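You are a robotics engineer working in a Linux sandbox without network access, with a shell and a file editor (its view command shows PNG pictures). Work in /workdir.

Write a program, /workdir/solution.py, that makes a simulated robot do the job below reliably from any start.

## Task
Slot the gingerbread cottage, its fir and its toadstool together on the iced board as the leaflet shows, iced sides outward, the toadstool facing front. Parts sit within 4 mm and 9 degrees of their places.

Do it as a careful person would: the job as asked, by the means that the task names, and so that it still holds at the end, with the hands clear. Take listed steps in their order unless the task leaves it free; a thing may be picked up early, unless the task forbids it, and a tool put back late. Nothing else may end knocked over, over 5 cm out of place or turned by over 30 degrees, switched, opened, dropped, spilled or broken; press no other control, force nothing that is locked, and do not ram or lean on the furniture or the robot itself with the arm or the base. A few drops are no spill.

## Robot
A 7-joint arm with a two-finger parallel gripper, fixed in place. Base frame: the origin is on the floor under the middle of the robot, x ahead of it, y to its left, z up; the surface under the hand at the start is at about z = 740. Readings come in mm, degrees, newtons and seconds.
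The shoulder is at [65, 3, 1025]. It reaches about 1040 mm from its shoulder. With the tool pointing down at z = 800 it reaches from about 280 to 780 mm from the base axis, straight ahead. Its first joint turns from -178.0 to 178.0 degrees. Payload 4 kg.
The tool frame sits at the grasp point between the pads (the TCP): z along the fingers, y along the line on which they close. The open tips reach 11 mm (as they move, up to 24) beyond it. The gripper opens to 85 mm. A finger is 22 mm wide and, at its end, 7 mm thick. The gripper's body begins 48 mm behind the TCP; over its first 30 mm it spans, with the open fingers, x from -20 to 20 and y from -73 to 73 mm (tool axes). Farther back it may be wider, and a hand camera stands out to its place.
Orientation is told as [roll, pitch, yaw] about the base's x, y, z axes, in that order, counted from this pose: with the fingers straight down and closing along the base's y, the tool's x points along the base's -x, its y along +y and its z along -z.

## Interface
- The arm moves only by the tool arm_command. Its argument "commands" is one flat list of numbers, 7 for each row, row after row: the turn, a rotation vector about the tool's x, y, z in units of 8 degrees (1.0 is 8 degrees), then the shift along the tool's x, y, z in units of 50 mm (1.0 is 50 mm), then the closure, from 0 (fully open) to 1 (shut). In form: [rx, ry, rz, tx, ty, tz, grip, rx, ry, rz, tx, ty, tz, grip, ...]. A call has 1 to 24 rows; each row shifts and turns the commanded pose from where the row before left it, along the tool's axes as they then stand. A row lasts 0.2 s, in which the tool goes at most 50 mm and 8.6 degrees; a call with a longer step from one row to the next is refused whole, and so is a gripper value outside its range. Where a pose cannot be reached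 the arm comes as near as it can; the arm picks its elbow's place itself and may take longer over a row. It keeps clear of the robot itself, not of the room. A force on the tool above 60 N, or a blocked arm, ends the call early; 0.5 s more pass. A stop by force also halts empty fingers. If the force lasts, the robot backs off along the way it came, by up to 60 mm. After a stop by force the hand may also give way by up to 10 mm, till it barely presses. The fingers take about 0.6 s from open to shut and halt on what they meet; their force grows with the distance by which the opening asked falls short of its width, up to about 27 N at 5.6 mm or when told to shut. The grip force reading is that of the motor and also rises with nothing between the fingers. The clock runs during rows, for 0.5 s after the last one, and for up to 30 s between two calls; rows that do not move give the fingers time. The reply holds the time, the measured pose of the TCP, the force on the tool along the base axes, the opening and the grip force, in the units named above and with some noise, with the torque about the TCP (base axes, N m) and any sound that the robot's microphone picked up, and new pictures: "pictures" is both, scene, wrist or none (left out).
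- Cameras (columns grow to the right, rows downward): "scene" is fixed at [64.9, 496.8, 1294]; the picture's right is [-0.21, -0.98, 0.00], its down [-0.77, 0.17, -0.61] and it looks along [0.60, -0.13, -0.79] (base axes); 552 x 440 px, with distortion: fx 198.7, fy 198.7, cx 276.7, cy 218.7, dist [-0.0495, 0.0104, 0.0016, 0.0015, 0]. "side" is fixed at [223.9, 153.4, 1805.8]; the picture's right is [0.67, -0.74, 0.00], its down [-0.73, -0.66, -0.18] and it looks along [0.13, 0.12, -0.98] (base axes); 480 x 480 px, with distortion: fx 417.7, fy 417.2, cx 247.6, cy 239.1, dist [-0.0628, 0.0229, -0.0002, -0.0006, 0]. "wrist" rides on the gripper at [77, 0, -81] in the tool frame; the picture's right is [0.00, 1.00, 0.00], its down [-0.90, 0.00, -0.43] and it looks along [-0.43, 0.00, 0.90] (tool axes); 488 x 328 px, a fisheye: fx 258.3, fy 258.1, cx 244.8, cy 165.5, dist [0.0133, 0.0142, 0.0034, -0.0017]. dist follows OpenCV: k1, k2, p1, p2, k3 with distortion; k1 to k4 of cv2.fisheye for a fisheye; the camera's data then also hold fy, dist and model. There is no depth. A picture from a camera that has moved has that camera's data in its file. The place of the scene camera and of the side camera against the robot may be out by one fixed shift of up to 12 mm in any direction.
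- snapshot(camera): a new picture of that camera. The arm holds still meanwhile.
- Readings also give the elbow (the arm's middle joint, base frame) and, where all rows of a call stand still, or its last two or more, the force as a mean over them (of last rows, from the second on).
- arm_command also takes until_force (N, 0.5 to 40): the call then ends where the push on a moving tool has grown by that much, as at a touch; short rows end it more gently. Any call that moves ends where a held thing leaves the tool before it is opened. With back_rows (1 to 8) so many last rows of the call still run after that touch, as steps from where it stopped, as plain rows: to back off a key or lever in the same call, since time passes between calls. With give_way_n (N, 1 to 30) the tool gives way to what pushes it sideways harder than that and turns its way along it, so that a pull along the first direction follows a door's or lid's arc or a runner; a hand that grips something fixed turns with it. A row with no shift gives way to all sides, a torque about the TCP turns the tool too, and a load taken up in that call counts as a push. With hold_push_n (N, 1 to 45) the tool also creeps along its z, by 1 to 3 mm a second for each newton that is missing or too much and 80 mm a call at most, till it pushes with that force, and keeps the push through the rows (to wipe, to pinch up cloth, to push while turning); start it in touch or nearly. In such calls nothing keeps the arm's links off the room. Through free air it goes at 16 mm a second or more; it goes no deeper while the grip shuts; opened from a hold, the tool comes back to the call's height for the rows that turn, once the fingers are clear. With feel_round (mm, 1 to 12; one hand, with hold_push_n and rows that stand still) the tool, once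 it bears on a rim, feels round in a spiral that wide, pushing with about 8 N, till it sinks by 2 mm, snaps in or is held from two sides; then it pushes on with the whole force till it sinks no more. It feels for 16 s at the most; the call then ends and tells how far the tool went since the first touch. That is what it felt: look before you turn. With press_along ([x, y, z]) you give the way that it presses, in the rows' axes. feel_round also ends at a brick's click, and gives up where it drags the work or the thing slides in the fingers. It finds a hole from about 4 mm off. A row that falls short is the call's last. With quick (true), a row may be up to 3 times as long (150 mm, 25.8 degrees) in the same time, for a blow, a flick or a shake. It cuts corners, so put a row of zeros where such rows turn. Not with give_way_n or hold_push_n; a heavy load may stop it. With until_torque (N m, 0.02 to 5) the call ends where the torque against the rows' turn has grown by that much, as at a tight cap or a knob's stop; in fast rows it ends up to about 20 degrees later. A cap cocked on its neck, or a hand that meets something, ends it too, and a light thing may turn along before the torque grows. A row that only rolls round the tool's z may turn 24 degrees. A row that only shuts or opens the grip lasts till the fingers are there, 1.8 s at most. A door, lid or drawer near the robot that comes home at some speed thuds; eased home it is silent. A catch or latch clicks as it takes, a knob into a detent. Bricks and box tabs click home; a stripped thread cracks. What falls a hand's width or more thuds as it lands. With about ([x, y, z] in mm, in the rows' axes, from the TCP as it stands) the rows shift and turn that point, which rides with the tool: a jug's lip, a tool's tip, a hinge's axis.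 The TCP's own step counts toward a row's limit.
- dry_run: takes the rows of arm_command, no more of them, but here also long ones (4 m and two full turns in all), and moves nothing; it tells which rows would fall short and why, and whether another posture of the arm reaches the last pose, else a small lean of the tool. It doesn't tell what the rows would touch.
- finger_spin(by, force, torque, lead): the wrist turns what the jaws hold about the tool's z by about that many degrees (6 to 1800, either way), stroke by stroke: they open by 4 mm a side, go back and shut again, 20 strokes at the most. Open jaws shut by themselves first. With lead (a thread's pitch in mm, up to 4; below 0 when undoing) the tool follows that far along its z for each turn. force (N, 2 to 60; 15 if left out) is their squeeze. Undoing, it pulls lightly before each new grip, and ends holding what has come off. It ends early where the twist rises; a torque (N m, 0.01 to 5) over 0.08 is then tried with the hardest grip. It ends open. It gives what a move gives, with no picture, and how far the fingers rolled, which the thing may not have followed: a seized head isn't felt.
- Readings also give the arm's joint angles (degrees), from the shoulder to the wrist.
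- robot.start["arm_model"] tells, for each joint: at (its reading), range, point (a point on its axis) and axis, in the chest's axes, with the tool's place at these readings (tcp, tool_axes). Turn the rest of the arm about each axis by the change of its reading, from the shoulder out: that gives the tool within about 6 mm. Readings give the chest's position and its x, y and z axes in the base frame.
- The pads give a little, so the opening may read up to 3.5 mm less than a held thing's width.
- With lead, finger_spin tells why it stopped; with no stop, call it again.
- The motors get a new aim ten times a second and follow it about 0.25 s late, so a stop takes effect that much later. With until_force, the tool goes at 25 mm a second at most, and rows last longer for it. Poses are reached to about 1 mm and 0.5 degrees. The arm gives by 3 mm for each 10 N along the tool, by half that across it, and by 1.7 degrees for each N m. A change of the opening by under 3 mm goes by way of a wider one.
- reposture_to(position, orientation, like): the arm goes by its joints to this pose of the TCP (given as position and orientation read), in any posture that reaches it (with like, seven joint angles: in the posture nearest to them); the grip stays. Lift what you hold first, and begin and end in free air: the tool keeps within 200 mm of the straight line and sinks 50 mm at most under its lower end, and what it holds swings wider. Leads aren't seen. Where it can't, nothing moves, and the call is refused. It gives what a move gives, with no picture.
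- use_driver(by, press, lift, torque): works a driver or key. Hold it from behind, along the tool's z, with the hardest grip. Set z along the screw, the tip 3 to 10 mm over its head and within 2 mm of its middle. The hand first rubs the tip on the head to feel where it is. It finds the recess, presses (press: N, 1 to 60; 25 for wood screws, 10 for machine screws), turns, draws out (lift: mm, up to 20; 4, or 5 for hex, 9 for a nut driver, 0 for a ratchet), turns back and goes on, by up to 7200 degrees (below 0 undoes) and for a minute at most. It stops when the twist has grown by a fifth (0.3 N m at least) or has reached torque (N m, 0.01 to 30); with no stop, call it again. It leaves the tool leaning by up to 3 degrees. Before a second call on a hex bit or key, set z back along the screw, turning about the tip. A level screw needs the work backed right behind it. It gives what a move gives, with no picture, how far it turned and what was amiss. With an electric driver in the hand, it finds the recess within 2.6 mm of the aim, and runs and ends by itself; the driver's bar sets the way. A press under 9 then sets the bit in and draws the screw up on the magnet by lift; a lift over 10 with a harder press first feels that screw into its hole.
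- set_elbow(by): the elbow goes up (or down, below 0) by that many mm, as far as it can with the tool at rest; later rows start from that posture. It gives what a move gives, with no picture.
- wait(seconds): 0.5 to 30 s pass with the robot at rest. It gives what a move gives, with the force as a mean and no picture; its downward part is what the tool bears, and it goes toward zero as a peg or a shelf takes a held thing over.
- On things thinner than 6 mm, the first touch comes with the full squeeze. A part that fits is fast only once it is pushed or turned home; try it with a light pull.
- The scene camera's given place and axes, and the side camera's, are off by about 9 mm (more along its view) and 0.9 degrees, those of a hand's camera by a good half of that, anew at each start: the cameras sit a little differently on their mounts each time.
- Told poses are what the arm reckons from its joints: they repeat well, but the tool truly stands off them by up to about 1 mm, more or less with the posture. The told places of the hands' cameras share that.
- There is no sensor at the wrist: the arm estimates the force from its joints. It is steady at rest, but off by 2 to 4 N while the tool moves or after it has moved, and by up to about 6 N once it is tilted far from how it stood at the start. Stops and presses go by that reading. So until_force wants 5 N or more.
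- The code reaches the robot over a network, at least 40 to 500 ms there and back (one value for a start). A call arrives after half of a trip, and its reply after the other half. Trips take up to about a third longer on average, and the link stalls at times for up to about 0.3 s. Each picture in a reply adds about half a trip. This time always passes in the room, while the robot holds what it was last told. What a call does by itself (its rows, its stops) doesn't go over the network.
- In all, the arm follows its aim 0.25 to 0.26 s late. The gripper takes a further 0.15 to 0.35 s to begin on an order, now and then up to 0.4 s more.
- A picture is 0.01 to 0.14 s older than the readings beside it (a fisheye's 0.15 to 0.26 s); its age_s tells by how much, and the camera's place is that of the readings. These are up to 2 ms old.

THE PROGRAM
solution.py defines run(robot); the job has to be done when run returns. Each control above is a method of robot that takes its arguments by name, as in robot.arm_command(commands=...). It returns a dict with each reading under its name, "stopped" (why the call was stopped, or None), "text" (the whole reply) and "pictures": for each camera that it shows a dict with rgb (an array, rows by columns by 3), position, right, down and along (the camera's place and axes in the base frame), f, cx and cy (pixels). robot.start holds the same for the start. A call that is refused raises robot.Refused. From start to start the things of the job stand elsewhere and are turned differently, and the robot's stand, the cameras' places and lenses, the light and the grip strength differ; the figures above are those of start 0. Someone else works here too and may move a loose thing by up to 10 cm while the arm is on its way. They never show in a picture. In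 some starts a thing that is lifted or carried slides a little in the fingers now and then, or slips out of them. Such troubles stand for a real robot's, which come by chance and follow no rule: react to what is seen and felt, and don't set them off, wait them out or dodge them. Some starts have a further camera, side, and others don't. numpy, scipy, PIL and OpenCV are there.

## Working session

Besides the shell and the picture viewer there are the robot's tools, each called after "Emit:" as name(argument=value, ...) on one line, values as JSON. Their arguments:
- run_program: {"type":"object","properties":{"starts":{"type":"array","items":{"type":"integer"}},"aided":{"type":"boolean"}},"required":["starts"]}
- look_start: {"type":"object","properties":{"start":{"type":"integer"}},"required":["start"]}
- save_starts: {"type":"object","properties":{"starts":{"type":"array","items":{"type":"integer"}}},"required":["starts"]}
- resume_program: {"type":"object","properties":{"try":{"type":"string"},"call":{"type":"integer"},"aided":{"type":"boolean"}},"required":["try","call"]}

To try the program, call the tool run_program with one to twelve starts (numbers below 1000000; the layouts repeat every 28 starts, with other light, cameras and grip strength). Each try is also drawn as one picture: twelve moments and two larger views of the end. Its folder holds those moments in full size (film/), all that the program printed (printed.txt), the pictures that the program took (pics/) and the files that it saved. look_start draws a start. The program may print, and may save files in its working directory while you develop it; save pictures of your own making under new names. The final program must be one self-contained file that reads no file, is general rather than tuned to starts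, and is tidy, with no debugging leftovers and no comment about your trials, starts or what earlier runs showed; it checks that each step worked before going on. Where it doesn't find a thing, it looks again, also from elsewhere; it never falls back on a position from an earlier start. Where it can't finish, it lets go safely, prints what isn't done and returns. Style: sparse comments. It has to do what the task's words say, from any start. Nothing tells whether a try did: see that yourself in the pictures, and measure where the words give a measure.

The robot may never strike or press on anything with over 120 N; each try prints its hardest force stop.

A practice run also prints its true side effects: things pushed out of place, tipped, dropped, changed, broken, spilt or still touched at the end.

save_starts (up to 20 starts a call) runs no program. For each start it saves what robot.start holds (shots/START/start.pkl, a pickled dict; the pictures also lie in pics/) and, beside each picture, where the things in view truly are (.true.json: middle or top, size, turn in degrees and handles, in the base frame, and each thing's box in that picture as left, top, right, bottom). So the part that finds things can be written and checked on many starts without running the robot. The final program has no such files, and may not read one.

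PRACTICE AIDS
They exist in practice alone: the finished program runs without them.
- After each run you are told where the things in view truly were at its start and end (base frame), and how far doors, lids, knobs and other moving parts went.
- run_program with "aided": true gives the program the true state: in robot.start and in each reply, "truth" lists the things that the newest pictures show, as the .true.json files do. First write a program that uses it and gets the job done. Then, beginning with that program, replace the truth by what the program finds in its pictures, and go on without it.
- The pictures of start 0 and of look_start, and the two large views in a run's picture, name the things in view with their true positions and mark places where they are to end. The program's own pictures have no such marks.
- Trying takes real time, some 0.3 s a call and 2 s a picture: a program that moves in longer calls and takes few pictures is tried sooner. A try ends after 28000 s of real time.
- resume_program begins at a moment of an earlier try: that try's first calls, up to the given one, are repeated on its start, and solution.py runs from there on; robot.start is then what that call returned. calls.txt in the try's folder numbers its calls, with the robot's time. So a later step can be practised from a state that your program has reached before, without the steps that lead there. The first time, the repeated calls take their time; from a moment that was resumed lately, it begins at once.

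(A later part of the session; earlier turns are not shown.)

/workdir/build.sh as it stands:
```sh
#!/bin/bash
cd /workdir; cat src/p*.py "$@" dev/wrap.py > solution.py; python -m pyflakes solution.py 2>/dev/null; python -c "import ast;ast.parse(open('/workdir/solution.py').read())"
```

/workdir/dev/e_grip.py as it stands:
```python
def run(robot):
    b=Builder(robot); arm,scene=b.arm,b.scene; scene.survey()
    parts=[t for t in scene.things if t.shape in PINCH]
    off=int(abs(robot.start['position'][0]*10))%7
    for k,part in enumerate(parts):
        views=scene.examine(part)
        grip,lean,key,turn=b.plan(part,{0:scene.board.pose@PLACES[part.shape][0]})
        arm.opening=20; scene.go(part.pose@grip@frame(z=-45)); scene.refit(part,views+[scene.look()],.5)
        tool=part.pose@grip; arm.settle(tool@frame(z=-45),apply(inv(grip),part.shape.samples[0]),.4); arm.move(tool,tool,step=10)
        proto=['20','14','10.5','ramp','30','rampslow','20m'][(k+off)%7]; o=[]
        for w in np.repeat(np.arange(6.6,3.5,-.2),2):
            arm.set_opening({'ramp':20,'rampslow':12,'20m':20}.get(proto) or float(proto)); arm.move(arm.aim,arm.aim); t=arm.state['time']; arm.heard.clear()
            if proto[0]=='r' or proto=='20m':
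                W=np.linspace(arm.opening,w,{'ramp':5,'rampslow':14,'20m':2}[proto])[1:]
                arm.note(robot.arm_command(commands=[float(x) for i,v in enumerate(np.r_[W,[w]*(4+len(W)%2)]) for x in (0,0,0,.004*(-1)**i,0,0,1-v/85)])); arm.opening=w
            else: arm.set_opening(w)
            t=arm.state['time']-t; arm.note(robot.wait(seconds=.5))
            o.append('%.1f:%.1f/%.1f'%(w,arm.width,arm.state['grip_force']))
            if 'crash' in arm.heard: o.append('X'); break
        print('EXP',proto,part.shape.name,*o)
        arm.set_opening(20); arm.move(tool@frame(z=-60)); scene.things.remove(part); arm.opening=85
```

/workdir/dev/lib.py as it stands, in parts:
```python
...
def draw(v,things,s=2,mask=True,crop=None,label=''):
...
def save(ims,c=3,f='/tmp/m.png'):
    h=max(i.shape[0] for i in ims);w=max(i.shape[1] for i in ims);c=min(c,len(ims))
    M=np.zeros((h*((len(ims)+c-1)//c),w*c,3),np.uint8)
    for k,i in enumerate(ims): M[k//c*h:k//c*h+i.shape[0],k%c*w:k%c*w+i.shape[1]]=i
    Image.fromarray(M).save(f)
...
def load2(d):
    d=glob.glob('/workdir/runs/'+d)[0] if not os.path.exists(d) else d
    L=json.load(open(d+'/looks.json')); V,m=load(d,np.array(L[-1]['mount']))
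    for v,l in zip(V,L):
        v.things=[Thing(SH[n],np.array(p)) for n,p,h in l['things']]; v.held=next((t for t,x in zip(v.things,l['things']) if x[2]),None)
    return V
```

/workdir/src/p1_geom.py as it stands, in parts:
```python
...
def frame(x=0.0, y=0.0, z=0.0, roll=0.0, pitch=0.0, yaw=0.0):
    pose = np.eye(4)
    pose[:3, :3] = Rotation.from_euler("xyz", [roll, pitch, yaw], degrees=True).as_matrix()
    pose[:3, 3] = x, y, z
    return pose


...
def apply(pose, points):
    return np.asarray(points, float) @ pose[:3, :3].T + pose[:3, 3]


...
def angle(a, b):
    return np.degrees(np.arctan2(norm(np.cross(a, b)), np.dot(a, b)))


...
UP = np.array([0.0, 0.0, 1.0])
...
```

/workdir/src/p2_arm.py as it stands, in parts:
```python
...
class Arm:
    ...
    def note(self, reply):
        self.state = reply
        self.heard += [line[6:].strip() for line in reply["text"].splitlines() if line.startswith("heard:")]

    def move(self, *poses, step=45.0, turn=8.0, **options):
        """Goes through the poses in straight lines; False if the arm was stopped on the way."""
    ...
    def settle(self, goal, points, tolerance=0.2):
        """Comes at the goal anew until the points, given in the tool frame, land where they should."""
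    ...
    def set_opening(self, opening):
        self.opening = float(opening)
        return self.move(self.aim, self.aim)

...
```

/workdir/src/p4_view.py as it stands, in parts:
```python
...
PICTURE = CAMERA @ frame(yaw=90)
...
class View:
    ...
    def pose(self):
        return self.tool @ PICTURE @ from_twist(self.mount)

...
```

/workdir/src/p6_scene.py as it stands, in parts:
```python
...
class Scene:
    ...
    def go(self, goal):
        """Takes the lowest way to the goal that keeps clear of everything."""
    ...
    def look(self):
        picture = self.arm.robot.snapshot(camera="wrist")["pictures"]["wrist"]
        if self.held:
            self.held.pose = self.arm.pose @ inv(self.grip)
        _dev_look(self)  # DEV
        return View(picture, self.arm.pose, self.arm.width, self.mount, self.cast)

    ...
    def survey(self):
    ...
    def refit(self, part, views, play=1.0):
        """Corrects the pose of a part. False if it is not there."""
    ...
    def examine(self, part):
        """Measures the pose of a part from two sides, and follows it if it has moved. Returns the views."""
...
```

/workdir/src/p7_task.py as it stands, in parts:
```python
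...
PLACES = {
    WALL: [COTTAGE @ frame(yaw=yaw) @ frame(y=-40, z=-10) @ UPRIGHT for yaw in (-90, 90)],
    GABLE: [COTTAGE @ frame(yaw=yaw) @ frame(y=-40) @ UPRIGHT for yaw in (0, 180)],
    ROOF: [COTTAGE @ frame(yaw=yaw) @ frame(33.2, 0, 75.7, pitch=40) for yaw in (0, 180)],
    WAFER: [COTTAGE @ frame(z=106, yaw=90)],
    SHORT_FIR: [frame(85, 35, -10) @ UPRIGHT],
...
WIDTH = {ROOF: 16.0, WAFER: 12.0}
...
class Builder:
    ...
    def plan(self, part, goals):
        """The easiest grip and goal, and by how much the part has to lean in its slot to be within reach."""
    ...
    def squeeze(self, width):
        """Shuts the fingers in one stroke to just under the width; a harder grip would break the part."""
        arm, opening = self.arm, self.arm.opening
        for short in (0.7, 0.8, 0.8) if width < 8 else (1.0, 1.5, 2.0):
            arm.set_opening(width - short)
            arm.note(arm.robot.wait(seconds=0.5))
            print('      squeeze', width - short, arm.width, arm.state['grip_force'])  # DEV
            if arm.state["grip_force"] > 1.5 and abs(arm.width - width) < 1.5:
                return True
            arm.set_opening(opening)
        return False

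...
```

View /tmp/m.png

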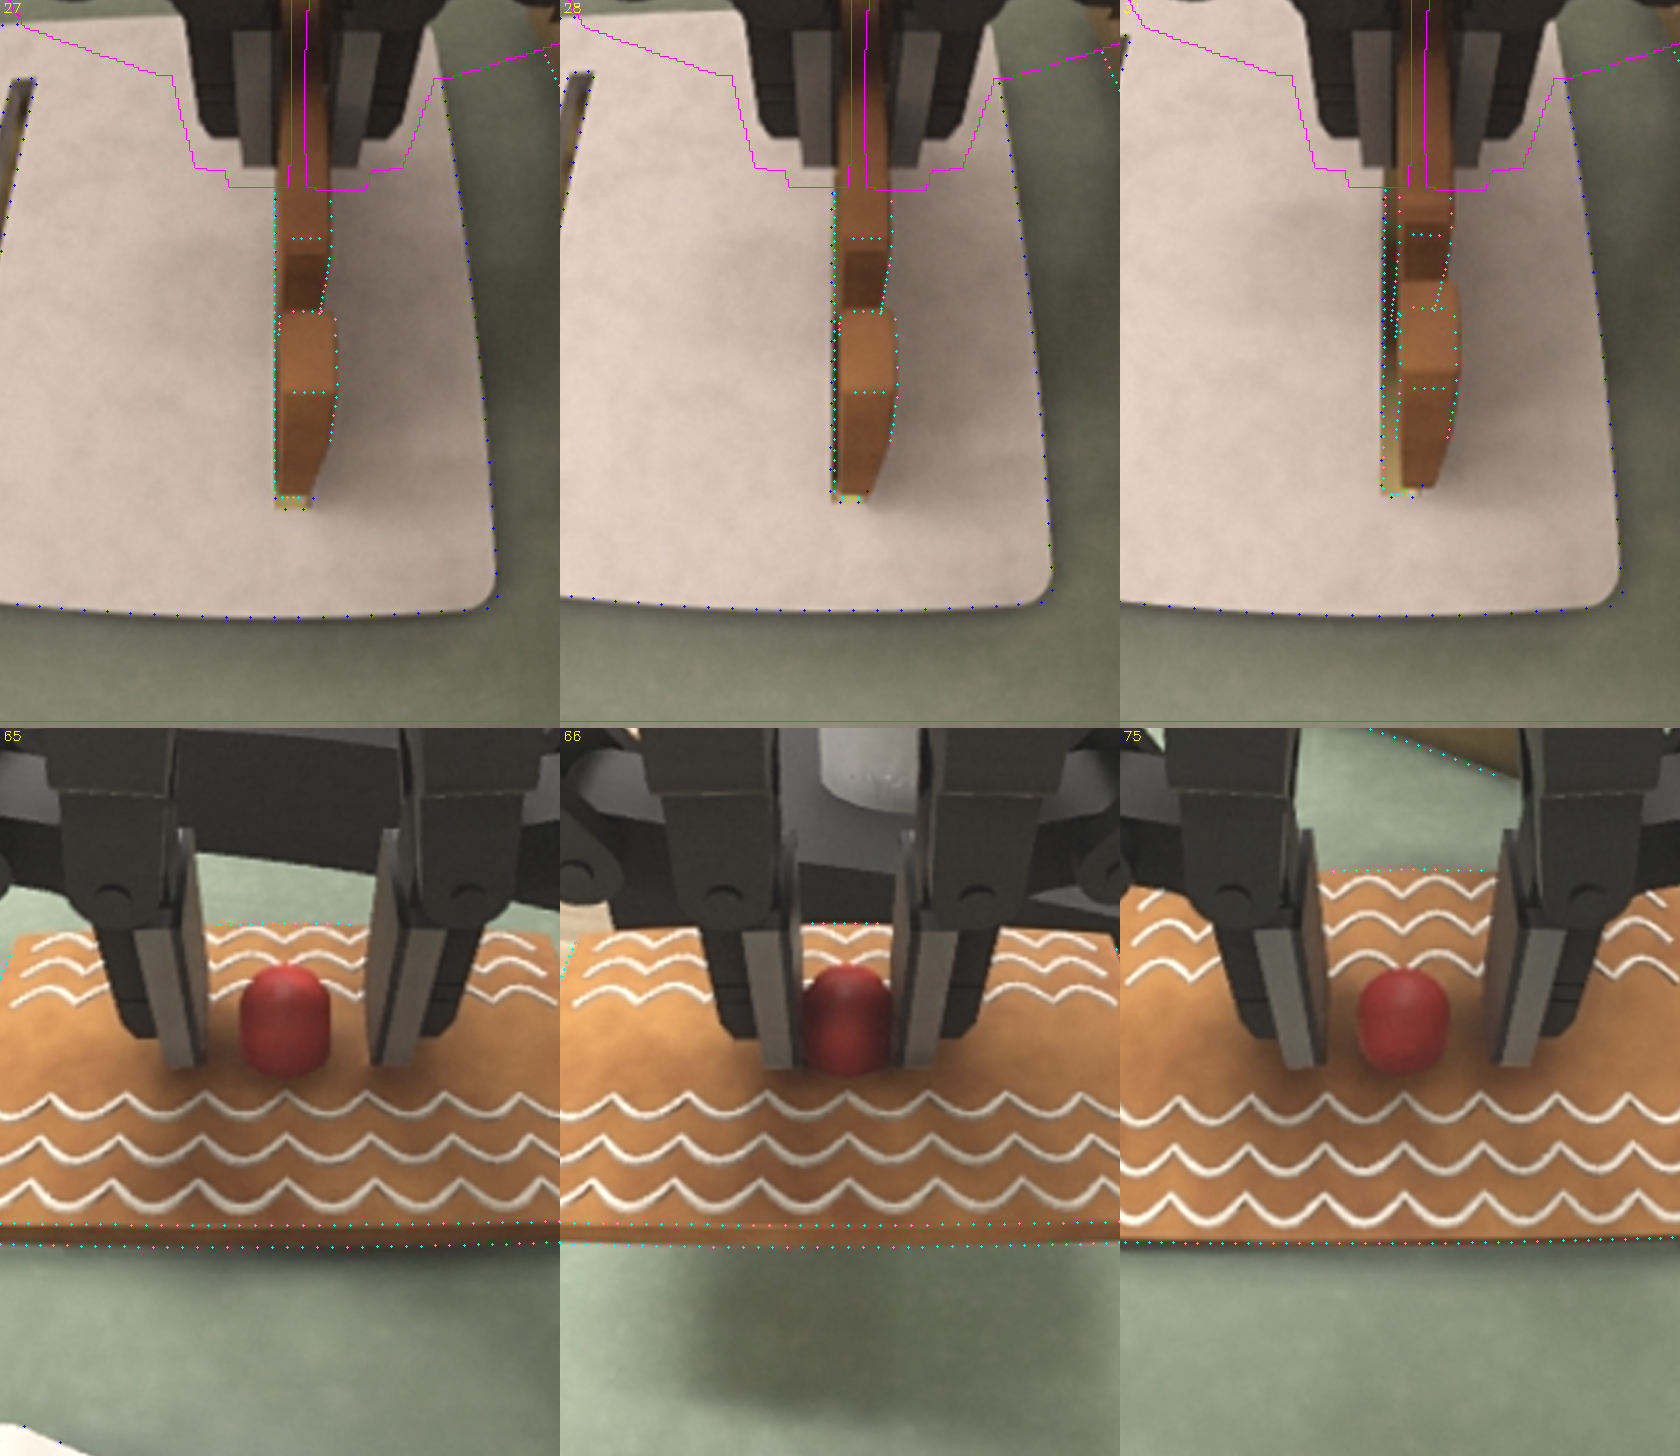

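```bash
cd /workdir && grep -v "^T" runs/014_start6/calls.log | sed -n '260,265p;293,299p' | cut -c1-100
cat > dev/e_grip2.py <<'E'
def run(robot):
    b=Builder(robot); arm,scene=b.arm,b.scene; scene.survey()
    parts=[t for t in scene.things if t.shape in WIDTH]
    for k,part in enumerate(parts):
        views=scene.examine(part); W=WIDTH[part.shape]
        grip,lean,key,turn=b.plan(part,{0:scene.board.pose@PLACES[part.shape][0]})
        arm.opening=W+13; scene.go(part.pose@grip@frame(z=-30)); scene.refit(part,views+[scene.look()],.5)
        tool=part.pose@grip; arm.settle(tool@frame(z=-30),apply(inv(grip),part.shape.samples[0]),.4); arm.move(tool,tool,step=10); scene.look()
        o=[]
        for w in np.repeat(np.arange(W+.2,W-5,-.3),4):
            arm.set_opening(W+13); arm.move(arm.aim,arm.aim); arm.heard.clear()
            arm.set_opening(w)
            arm.note(robot.wait(seconds=.5))
            o.append('%.1f:%.1f/%.1f'%(w,arm.width,arm.state['grip_force']))
            if 'crash' in arm.heard: o.append('X'); break
        print('EXP',part.shape.name,round(angle(tool[:3,2],-UP)),*o)
        arm.set_opening(W+13); arm.move(tool@frame(z=-60)); scene.things.remove(part); arm.opening=85
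E
./build.sh dev/e_grip2.py
```

```text
260 arm_command 5 454.6 [337.5, 38.7, 803.7] [0.1, -10.2, -164.6] [1.5, 0.3, 0.9] 29.2 0.1 [4.2, 29.
261 arm_command 5 456.8 [332.2, 37.5, 773.6] [0.1, -10.2, -164.6] [0.8, 1.5, 0.4] 29.2 0.0 [5.1, 33.
262 snapshot 0 
263 arm_command 2 460.0 [332.5, 37.4, 773.8] [0.1, -10.2, -164.6] [1.0, 0.6, 0.0] 16.3 5.0 [5.0, 33.
264 wait 0 461.3 [332.5, 37.5, 773.8] [0.1, -10.2, -164.6] [1.0, 0.6, 0.0] 16.3 4.3 [5.0, 33.4, -5.2
265 arm_command 4 462.9 [332.6, 37.1, 787.0] [0.1, -10.1, -164.6] [1.2, 0.5, 0.9] 16.3 4.3 [4.6, 31.
293 arm_command 8 507.3 [613.4, -173.4, 803.8] [0.3, 10.9, -161.5] [1.2, 1.7, 1.4] 28.7 0.1 [-25.4, 
294 snapshot 0 
295 arm_command 5 510.0 [618.1, -171.7, 774.0] [0.3, 10.9, -161.6] [0.4, 0.3, 1.4] 28.7 0.0 [-24.9, 
296 snapshot 0 
297 arm_command 2 513.1 [618.2, -171.4, 773.8] [-0.1, 10.3, -161.6] [2.1, 0.5, 0.4] 15.1 0.0 [-24.7,
298 wait 0 514.4 [618.2, -171.5, 774.1] [-0.1, 10.3, -161.6] [1.1, 1.1, 0.3] 15.1 0.0 [-24.7, 49.4, 
299 arm_command 2 516.2 [618.2, -171.5, 774.1] [-0.1, 10.3, -161.6] [1.3, 1.1, 0.1] 29.2 0.1 [-24.7,
```

Emit:
run_program(starts=[1,6,9])

```text
start 1: the program ran to its end; ended at 1155 s after 890 calls; force stops 0; side effects: gb roof broken; gb ridge broken; picture: runs/015_start1/film.png
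truly, at the start (base frame, mm): iced cottage board middle [363.0, 440.0, 748.0], turned -155.0 degrees; gingerbread wall middle [74.0, 512.0, 785.0], turned -21.0 degrees; gingerbread gable middle [110.0, 605.0, 799.0], turned -21.0 degrees; gingerbread roof panel middle [466.0, 212.0, 751.0], turned -63.0 degrees; gingerbread wall middle [92.0, 559.0, 785.0], turned -21.0 degrees; gingerbread gable middle [128.0, 652.0, 799.0], turned -21.0 degrees; gingerbread roof panel middle [576.0, 331.0, 751.0], turned -66.0 degrees; wafer roll middle [423.0, 433.0, 762.0], turned -156.0 degrees; toadstool biscuit middle [688.0, 189.0, 779.0], turned -30.0 degrees; short fir biscuit middle [713.0, 233.0, 787.0], turned -30.0 degrees; pointed fir biscuit middle [738.0, 276.0, 795.0], turned -30.0 degrees; long biscuit rack middle [101.0, 582.0, 750.0], turned -21.0 degrees; cottage leaflet middle [565.0, 615.0, 873.0], turned -45.0 degrees
truly, at the end (base frame, mm): iced cottage board middle [363.0, 440.0, 748.0], turned -155.0 degrees; gingerbread wall middle [74.0, 512.0, 785.0], turned -21.0 degrees; gingerbread gable middle [110.0, 605.0, 799.0], turned -21.0 degrees; gingerbread roof panel middle [466.0, 212.0, 751.0], turned -63.0 degrees; gingerbread wall middle [92.0, 559.0, 785.0], turned -21.0 degrees; gingerbread gable middle [128.0, 652.0, 799.0], turned -21.0 degrees; gingerbread roof panel middle [-10783.0, -4349.0, -59989.0], turned -66.0 degrees; wafer roll middle [-11491.0, -3641.0, -60000.0], turned -157.0 degrees; toadstool biscuit middle [688.0, 189.0, 779.0], turned -30.0 degrees; short fir biscuit middle [713.0, 233.0, 787.0], turned -30.0 degrees; pointed fir biscuit middle [738.0, 276.0, 795.0], turned -30.0 degrees; cottage leaflet middle [565.0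, 615.0, 873.0], turned -45.0 degrees; long biscuit rack middle [101.0, 582.0, 750.0], turned -21.0 degrees; short biscuit rack middle [700.0, 211.0, 750.0], turned -30.0 degrees

start 6: the program ran to its end; ended at 682 s after 438 calls; force stops 0; side effects: gb roof broken; gb roof broken; gb ridge broken; picture: runs/015_start6/film.png
truly, at the start (base frame, mm): iced cottage board middle [503.0, 140.0, 748.0], turned 86.0 degrees; gingerbread wall middle [374.0, 484.0, 785.0], turned -89.0 degrees; gingerbread gable middle [474.0, 486.0, 799.0], turned -89.0 degrees; gingerbread roof panel middle [329.0, 36.0, 751.0], turned 15.0 degrees; gingerbread wall middle [424.0, 485.0, 785.0], turned -89.0 degrees; gingerbread gable middle [524.0, 487.0, 799.0], turned -89.0 degrees; gingerbread roof panel middle [622.0, -171.0, 751.0], turned 18.0 degrees; wafer roll middle [477.0, -85.0, 746.0], turned -167.0 degrees; toadstool biscuit middle [423.0, -169.0, 779.0], turned -101.0 degrees; short fir biscuit middle [473.0, -178.0, 787.0], turned -101.0 degrees; pointed fir biscuit middle [522.0, -187.0, 795.0], turned -101.0 degrees; short biscuit rack middle [448.0, -173.0, 750.0], turned -101.0 degrees; cottage leaflet middle [736.0, 210.0, 873.0], turned -90.0 degrees
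truly, at the end (base frame, mm): iced cottage board middle [503.0, 140.0, 748.0], turned 86.0 degrees; gingerbread wall middle [374.0, 484.0, 785.0], turned -89.0 degrees; gingerbread gable middle [474.0, 486.0, 799.0], turned -89.0 degrees; gingerbread roof panel middle [-10801.0, 1696.0, -59989.0], turned 15.0 degrees; gingerbread wall middle [424.0, 485.0, 785.0], turned -89.0 degrees; gingerbread gable middle [524.0, 487.0, 799.0], turned -89.0 degrees; gingerbread roof panel middle [-10802.0, 4696.0, -59989.0], turned 18.0 degrees; wafer roll middle [-10802.0, 5696.0, -60000.0], turned -167.0 degrees; toadstool biscuit middle [423.0, -169.0, 779.0], turned -101.0 degrees; short fir biscuit middle [473.0, -178.0, 787.0], turned -101.0 degrees; pointed fir biscuit middle [522.0, -187.0, 795.0], turned -101.0 degrees; short biscuit rack middle [448.0, -173.0, 750.0], turned -101.0 degrees; upper fountain column middle [362.0, -405.0, 779.0], turned -90.0 degrees; cottage leaflet middle [736.0, 210.0, 873.0], turned -90.0 degrees; lower fountain column middle [347.0, -490.0, 787.0], turned -90.0 degrees; fountain basin middle [522.0, -515.0, 760.0], turned -90.0 degrees

start 9: the program ran to its end; ended at 1331 s after 949 calls; force stops 0; side effects: none; picture: runs/015_start9/film.png
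truly, at the start (base frame, mm): iced cottage board middle [242.0, 418.0, 748.0], turned -61.0 degrees; gingerbread wall middle [56.0, 604.0, 785.0], turned -45.0 degrees; gingerbread gable middle [127.0, 675.0, 799.0], turned -45.0 degrees; gingerbread roof panel middle [391.0, 215.0, 751.0], turned -77.0 degrees; gingerbread wall middle [92.0, 640.0, 785.0], turned -45.0 degrees; gingerbread gable middle [162.0, 710.0, 799.0], turned -45.0 degrees; gingerbread roof panel middle [542.0, 381.0, 751.0], turned -62.0 degrees; wafer roll middle [445.0, 67.0, 746.0], turned -179.0 degrees; toadstool biscuit middle [561.0, 149.0, 779.0], turned -59.0 degrees; short fir biscuit middle [604.0, 174.0, 787.0], turned -59.0 degrees; pointed fir biscuit middle [647.0, 200.0, 795.0], turned -59.0 degrees; cottage leaflet middle [408.0, 668.0, 873.0], turned -48.0 degrees; short biscuit rack middle [583.0, 162.0, 750.0], turned -59.0 degrees
truly, at the end (base frame, mm): iced cottage board middle [242.0, 418.0, 748.0], turned -61.0 degrees; gingerbread wall middle [56.0, 604.0, 785.0], turned -45.0 degrees; gingerbread gable middle [127.0, 675.0, 799.0], turned -45.0 degrees; gingerbread roof panel middle [391.0, 215.0, 751.0], turned -77.0 degrees; gingerbread wall middle [92.0, 640.0, 785.0], turned -45.0 degrees; gingerbread gable middle [162.0, 710.0, 799.0], turned -45.0 degrees; gingerbread roof panel middle [541.0, 380.0, 751.0], turned -62.0 degrees; wafer roll middle [445.0, 67.0, 746.0], turned -179.0 degrees; toadstool biscuit middle [561.0, 149.0, 779.0], turned -59.0 degrees; short fir biscuit middle [604.0, 174.0, 787.0], turned -59.0 degrees; pointed fir biscuit middle [647.0, 200.0, 795.0], turned -59.0 degrees; short biscuit rack middle [583.0, 162.0, 750.0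], turned -59.0 degrees; upper fountain column middle [648.0, -66.0, 779.0], turned -45.0 degrees; lower fountain column middle [698.0, -136.0, 787.0], turned -45.0 degrees; fountain basin middle [839.0, -30.0, 760.0], turned -45.0 degrees; fountain auger middle [772.0, -197.0, 827.0], turned -45.0 degrees
```

```bash
cd /workdir && grep -h "EXP\|Trouble" runs/015*/out.txt | python -c "
import sys
for l in sys.stdin:
    last=None;o=[]
    for t in l.split():
        if ':' in t and '/' in t:
            a,b=t.split(':'); w,f=b.split('/'); o.append(('| %s>%s: '%(a,w) if a!=last else '')+f); last=a
        else: o.append(t)
    print(*o)"
```

```text
EXP roof panel 10 | 16.2>16.4: 0.8 0.1 0.1 0.0 | 15.9>16.4: 2.7 0.8 0.6 0.1 | 15.6>16.4: 3.2 1.2 3.4 1.1 | 15.3>16.4: 2.8 3.8 4.0 4.4 | 15.0>16.4: 3.9 3.5 4.1 4.2 | 14.7>16.4: 3.8 4.4 4.1 3.9 | 14.4>16.4: 7.0 4.7 6.1 4.2 | 14.1>16.4: 7.3 7.8 5.2 7.6 | 13.8>16.4: 7.9 8.4 8.4 8.6 | 13.5>16.4: 8.3 8.3 8.5 7.6 | 13.2>16.4: 8.3 8.1 8.1 7.7 | 12.9>16.4: 11.7 11.7 11.4 11.9 | 12.6>16.4: 12.4 12.0 12.7 12.9 | 12.3>16.4: 12.4 12.3 12.7 12.1 | 12.0>16.4: 16.1 16.6 15.4 15.9 | 11.7>16.4: 16.6 16.8 16.9 16.5 | 11.4>16.4: 16.5 16.5 16.8 16.9 | 11.1>16.4: 20.2 20.2 20.1 20.2
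EXP roof panel 10 | 16.2>16.4: 1.1 0.3 0.0 0.0 | 15.9>16.4: 2.4 0.6 0.7 3.4 | 15.6>16.4: 0.9 3.0 0.5 3.0 | 15.3>16.4: 3.8 4.1 3.9 4.1 | 15.0>16.4: 4.2 4.4 4.4 4.0 | 14.7>16.4: 4.2 3.8 4.0 4.0 | 14.4>16.4: 6.9 4.8 5.2 7.4 | 14.1>16.4: 7.6 7.6 8.7 5.1 | 13.8>16.4: 7.3 7.8 8.6 8.7 | 13.5>16.4: 8.7 8.2 7.8 7.9 | 13.2>16.4: 8.4 8.4 8.8 8.1 | 12.9>16.4: 11.6 12.4 12.3 12.5 | 12.6>16.4: 12.4 12.7 12.2 12.2 | 12.3>16.4: 12.1 12.4 11.7 11.7 | 12.0>16.4: 16.4 16.5 16.5 16.3 | 11.7>16.4: 15.8 16.6 16.7 16.8 | 11.4>16.4: 16.8 16.3 16.7 16.7 | 11.1>19.5: 33.0 X
EXP wafer roll 1 | 12.2>12.0: 0.3 0.1 0.1 0.0 | 11.9>12.0: 0.0 0.0 0.0 0.1 | 11.6>12.0: 2.6 0.3 3.0 0.6 | 11.3>12.0: 3.2 3.9 3.8 3.9 | 11.0>12.4: 4.1 3.9 4.4 4.0 | 10.7>12.4: 4.2 3.7 3.8 3.8 | 10.4>12.0: 14.3 5.4 3.9 15.3 | 10.1>12.4: 5.6 8.5 9.8 5.3 | 9.8>12.0: 7.9 9.2 9.9 9.6 | 9.5>12.0: 9.6 9.7 9.8 10.1 | 9.2>12.0: 9.6 10.1 10.2 9.6 | 8.9>12.0: 16.4 11.4 10.4 17.2 | 8.6>12.0: 11.8 17.2 11.2 17.3 | 8.3>12.0: 16.8 17.6 17.0 17.7 | 8.0>12.0: 18.0 17.1 17.8 17.0 | 7.7>6.7: 0.0 X
EXP roof panel 10 | 16.2>16.3: 0.3 0.1 0.1 0.1 | 15.9>16.3: 2.2 0.1 2.7 1.1 | 15.6>16.3: 2.3 3.7 0.8 3.0 | 15.3>16.3: 3.0 3.6 4.0 3.5 | 15.0>14.8: 0.0 X
EXP roof panel 11 | 16.2>16.3: 1.9 0.5 0.2 0.1 | 15.9>16.3: 2.3 0.7 2.2 0.6 | 15.6>16.3: 2.5 3.3 1.2 3.0 | 15.3>16.3: 3.3 3.6 3.2 3.5 | 15.0>14.8: 0.0 X
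EXP wafer roll 0 | 12.2>12.4: 0.0 0.0 0.1 0.0 | 11.9>12.4: 1.7 1.0 0.1 0.2 | 11.6>12.1: 2.7 0.2 2.4 0.7 | 11.3>12.1: 2.8 3.1 3.2 3.5 | 11.0>12.4: 3.6 3.5 3.5 4.0 | 10.7>12.1: 13.7 5.2 14.0 4.8 | 10.4>12.1: 14.2 14.1 14.3 14.9 | 10.1>12.1: 14.2 14.9 14.5 14.2 | 9.8>12.1: 9.7 9.0 15.0 9.9 | 9.5>12.1: 15.8 15.2 14.9 15.7 | 9.2>12.1: 15.3 15.8 15.4 15.0 | 8.9>12.1: 14.8 15.4 14.5 13.8 | 8.6>12.1: 16.4 16.3 16.3 16.4 | 8.3>12.4: 16.8 16.4 16.5 0.1 X
EXP roof panel 9 | 16.2>16.8: 0.1 0.0 0.1 0.0 | 15.9>16.3: 1.7 0.4 0.1 0.0 | 15.6>16.3: 2.2 0.2 2.3 0.7 | 15.3>16.3: 2.7 2.2 2.8 3.3 | 15.0>16.3: 2.5 3.2 2.6 3.3 | 14.7>16.3: 3.0 3.1 2.8 3.3 | 14.4>16.3: 5.0 3.3 5.8 3.7 | 14.1>16.3: 5.2 5.7 6.0 6.0 | 13.8>16.3: 6.3 6.3 6.0 6.5 | 13.5>16.3: 6.1 6.5 6.5 5.7 | 13.2>16.3: 8.6 6.8 8.7 8.5 | 12.9>16.3: 9.2 9.2 9.3 8.5 | 12.6>16.3: 9.3 9.1 9.6 8.7 | 12.3>16.3: 11.4 9.2 11.8 9.0 | 12.0>16.3: 11.7 11.6 12.0 11.4 | 11.7>16.3: 11.6 12.4 12.1 12.4 | 11.4>16.3: 12.0 11.8 12.0 12.7 | 11.1>16.3: 15.1 14.7 15.0 15.1
EXP roof panel 10 | 16.2>16.3: 1.0 0.3 0.4 0.1 | 15.9>16.3: 0.1 0.0 0.1 0.1 | 15.6>16.3: 2.4 0.8 1.9 0.9 | 15.3>16.3: 2.6 3.2 3.2 3.3 | 15.0>16.3: 3.0 3.0 3.5 3.3 | 14.7>16.3: 2.5 2.9 2.9 3.4 | 14.4>16.3: 5.2 4.6 5.8 3.8 | 14.1>16.3: 5.6 5.8 5.9 6.2 | 13.8>16.3: 6.4 6.3 5.7 6.4 | 13.5>16.3: 5.9 6.1 6.1 6.2 | 13.2>16.3: 8.4 6.4 8.6 8.3 | 12.9>16.3: 8.7 9.1 8.6 9.2 | 12.6>16.3: 9.4 9.6 8.9 9.8 | 12.3>16.3: 9.2 8.9 9.2 8.7 | 12.0>16.3: 12.0 11.3 11.8 11.6 | 11.7>16.3: 12.8 12.3 12.5 12.0 | 11.4>16.3: 12.5 12.2 11.8 12.1 | 11.1>16.3: 15.3 15.3 15.0 15.2
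EXP wafer roll 1 | 12.2>12.5: 0.4 0.1 0.2 0.0 | 11.9>12.5: 0.1 0.1 0.0 0.0 | 11.6>12.5: 2.6 2.9 0.1 2.8 | 11.3>12.5: 3.6 3.1 2.9 3.1 | 11.0>12.5: 3.2 3.1 3.0 2.2 | 10.7>12.5: 2.9 3.3 3.0 3.1 | 10.4>12.5: 5.7 5.5 6.5 6.6 | 10.1>12.5: 6.2 6.0 6.1 6.5 | 9.8>12.5: 6.1 6.7 6.3 6.4 | 9.5>12.5: 6.0 6.3 6.6 6.2 | 9.2>12.5: 11.8 12.3 7.3 12.0 | 8.9>12.5: 11.5 12.1 11.7 12.2 | 8.6>12.5: 12.0 12.4 12.0 11.7 | 8.3>12.5: 13.6 11.7 13.4 11.8 | 8.0>12.5: 12.7 13.5 13.4 13.5 | 7.7>12.5: 13.6 13.5 12.8 13.8 | 7.4>12.5: 13.5 13.3 13.2 13.4 | 7.1>12.5: 15.4 15.0 14.5 15.3
```

```bash
cd /workdir/dev
python - <<'E'
from lib import *
V=load2('014_start6')
c=[194,20,294,328]
save([draw(V[k],V[k].things if j else [],3.2,crop=c,label=k,mask=False) for k in (25,27,28,29) for j in (0,1)][1:],7)
E
```

```text
(no output)
```

View /tmp/m.png

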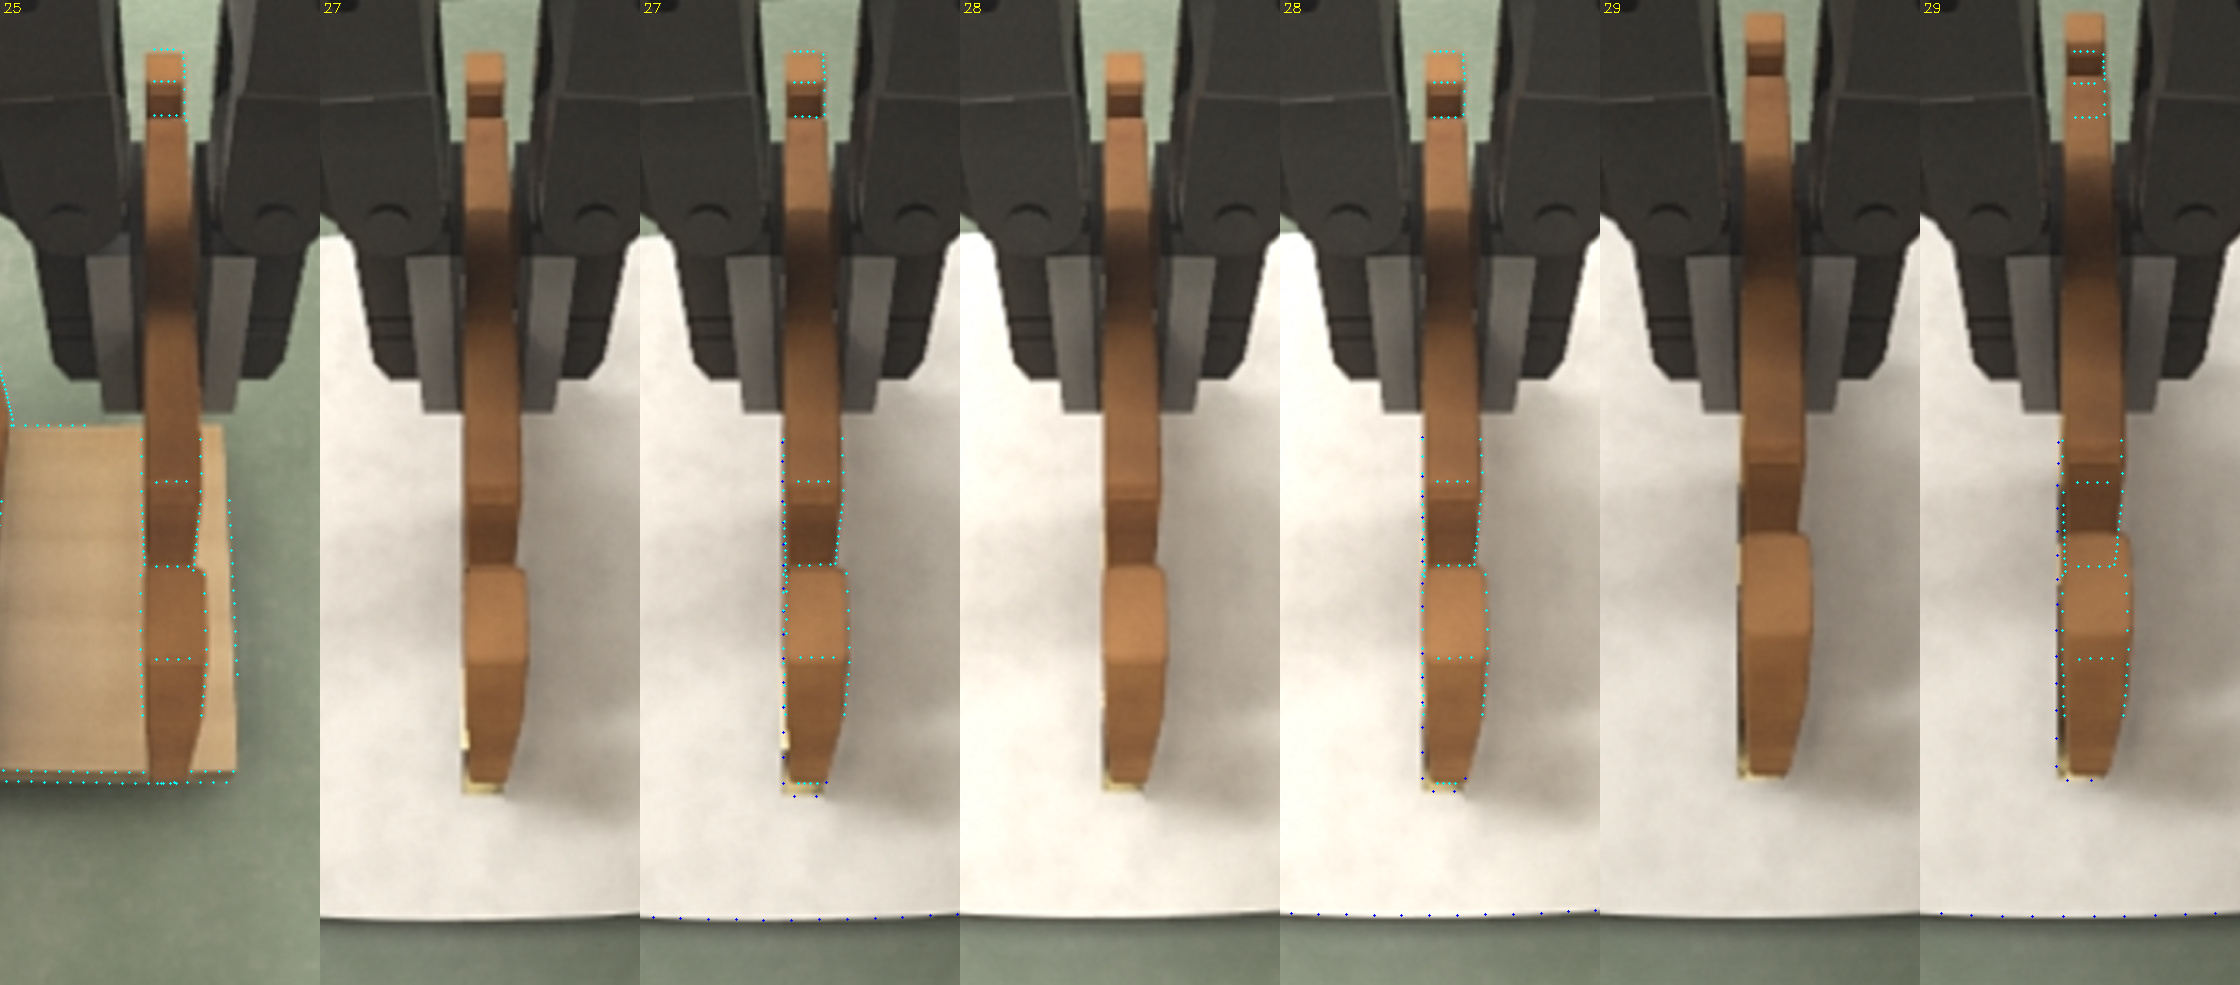

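```bash
cd /workdir && for r in 014_start6 014_start8; do grep -E "settle|  h " runs/$r/out.txt | python -c "
import sys,re
o=[]
for l in sys.stdin:
    t=[float(x) for x in re.findall(r'\[([^\]]*)\]',l)[-1].split()]
    if 'settle' in l:
        if len(o)>1: print(*o[:8])
        o=[]
    o.append('(%.2f %.2f %.1f %.2f)'%(t[0]+1.26*t[4],t[1]-1.26*t[3],t[2],t[5]))
"; done | sed 's/0\././g'; grep "^T" runs/014_start*/calls.log | python -c "
import sys,re,numpy as np
T=np.array([[float(x) for x in re.findall(r'\[([^\]]*)\]',l)[-1].split()] for l in sys.stdin]); T=T[abs(T).max(1)<3]; print(T.mean(0).round(2),T.std(0).round(2))"
```

```text
(-.21 -.10 -.4 .09) (-.12 -.31 -.2 .09) (-.02 -.31 .4 .09) (-.11 -.21 -.5 .09) (.28 -.34 -1.5 .09)
(-.29 -.29 -.1 -.16) (-.07 -.11 -.1 -.16) (-.27 .00 -.6 -.16) (-.17 -.10 .0 -.16) (.25 -.22 -1.0 -.16) (.05 -.11 -2.0 -.16) (.44 -.34 -1.6 -.16) (.63 -.45 -1.1 -.16)
(-.76 -.09 .4 .08) (-.77 -.29 .6 .08) (-.68 -.40 .1 .08) (-.48 -.42 1.1 .08) (-.47 -.31 .5 .08) (-.47 -.21 .1 .08) (-.60 .70 .7 .08) (-.30 -.62 .2 .08)
(-.03 .03 -.5 -.12) (.29 .31 .4 -.12) (.08 .22 .2 -.12) (-.03 .13 -.3 -.12) (.17 .11 .6 -.12) (.04 .01 -.4 -.12) (.07 .02 .2 -.12) (.06 -.08 -.2 -.12)
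(-.29 .17 .1 .06) (-.20 -.16 -.0 .06) (-.20 -.16 -.2 .06) (-.20 -.16 -.4 .06) (-.20 -.16 .4 .06) (-.39 -.04 -.3 .06) (-.18 .26 -.2 .06) (-.09 .15 -.4 .06)
(-.38 -.19 -.0 .04) (.27 -.67 .3 .04) (.29 -.34 .4 .04) (.01 .30 .7 .04) (-.68 -.91 -.0 .04) (-.41 -.60 .4 .04) (-.18 -.37 .2 .04) (-.16 -.14 .2 .04)
(-.07 -.18 .5 -.00) (.07 -.45 .4 -.00) (.21 -.18 -.1 -.00) (.21 -.44 .5 -.00) (.21 -.45 -.7 -.00)
(.13 .13 .4 .01) (.42 -.01 .3 .01) (-.07 -.23 .1 .01) (-.21 -.37 .4 .01) (-.00 -.29 -.5 .01) (.14 -.31 -.5 .01)
(.52 -.15 .2 -.02) (.38 -.15 .3 -.02) (.38 -.17 -.2 -.02) (.38 -.15 .5 -.02) (.38 -.30 .1 -.02) (.72 -.23 -.3 -.02)
(-.10 -.04 .3 .09) (-.03 .04 .5 .09) (-.17 .17 .2 .09) (.11 .05 .6 .09) (.11 -.12 -.0 .09) (.38 -.28 -.4 .09) (.45 .08 -.3 .09) (.74 -.04 -.0 .09)
(.62 .02 -.3 .03) (.12 .23 -.2 .03) (-.09 .01 .5 .03) (.12 .23 -.1 .03) (-.03 .37 -.5 .03) (.12 .37 .0 .03) (.12 .09 -.1 .03) (.19 .16 -.0 .03)
(-.11 .14 -.2 .06) (-.45 -.22 -.0 .06) (-.10 .00 -.2 .06) (-.10 -.14 .7 .06) (-.24 -.29 .2 .06) (-.31 -.07 -.1 .06) (-.11 .14 .8 .06) (-.10 -.14 -.0 .06)
(-.46 -.01 .2 -.07) (-.74 -.01 -.1 -.07) (-.60 .13 -.5 -.07) (-.53 -.08 .3 -.07) (-.39 .20 .0 -.07) (-.60 -.28 .7 -.07) (-.60 -.01 .2 -.07) (-.53 -.08 -.1 -.07)
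(-.53 -.14 .2 .08) (-.81 -.00 .1 .08) (-.60 -.35 -.3 .08) (-.32 .22 .6 .08) (-.46 .07 -.0 .08) (-.86 -.64 -.0 .08) (-.46 -.07 -.1 .08) (-.60 -.21 .5 .08)
(.28 .09 .1 .03) (.48 .45 .1 .03) (.41 .38 -.2 .03) (.63 .31 .7 .03) (.49 .31 .3 .03) (.49 .31 -.1 .03) (.28 .23 .6 .03) (.42 -.05 .3 .03)
(-.56 -.18 .5 -.02) (-.42 .22 .3 -.02) (-1.05 -.51 .4 -.02) (-.55 -.02 -.8 -.02)
(-.28 -.34 .6 -.01) (-.39 .34 .5 -.01) (-.10 -.17 .3 -.01) (-.09 .16 -.9 -.01) (-.43 -.14 -.6 -.01) (-.36 -.17 -1.8 .07) (-.16 -.11 -3.0 .07)
(.24 -.25 1.0 -.14) (-.10 -.32 -.1 -.07) (-.11 .09 -.1 -.07) (-.32 -.02 -1.4 -.00) (-.60 .14 -2.8 -.07)
(.48 .09 .8 .00) (.50 .18 .7 -.06) (.17 .19 -.3 -.06) (-.17 -.17 -1.7 -.06)
(.46 .17 .8 -.04) (.27 -.49 .5 -.04) (-.09 .28 -.2 -.04) (-.52 -.07 -1.5 .01) (-1.07 .21 -2.8 .01)
[-0.09  0.01 -0.08 -0.01  0.01 -0.03] [0.43 0.38 0.51 0.14 0.14 0.11]
```

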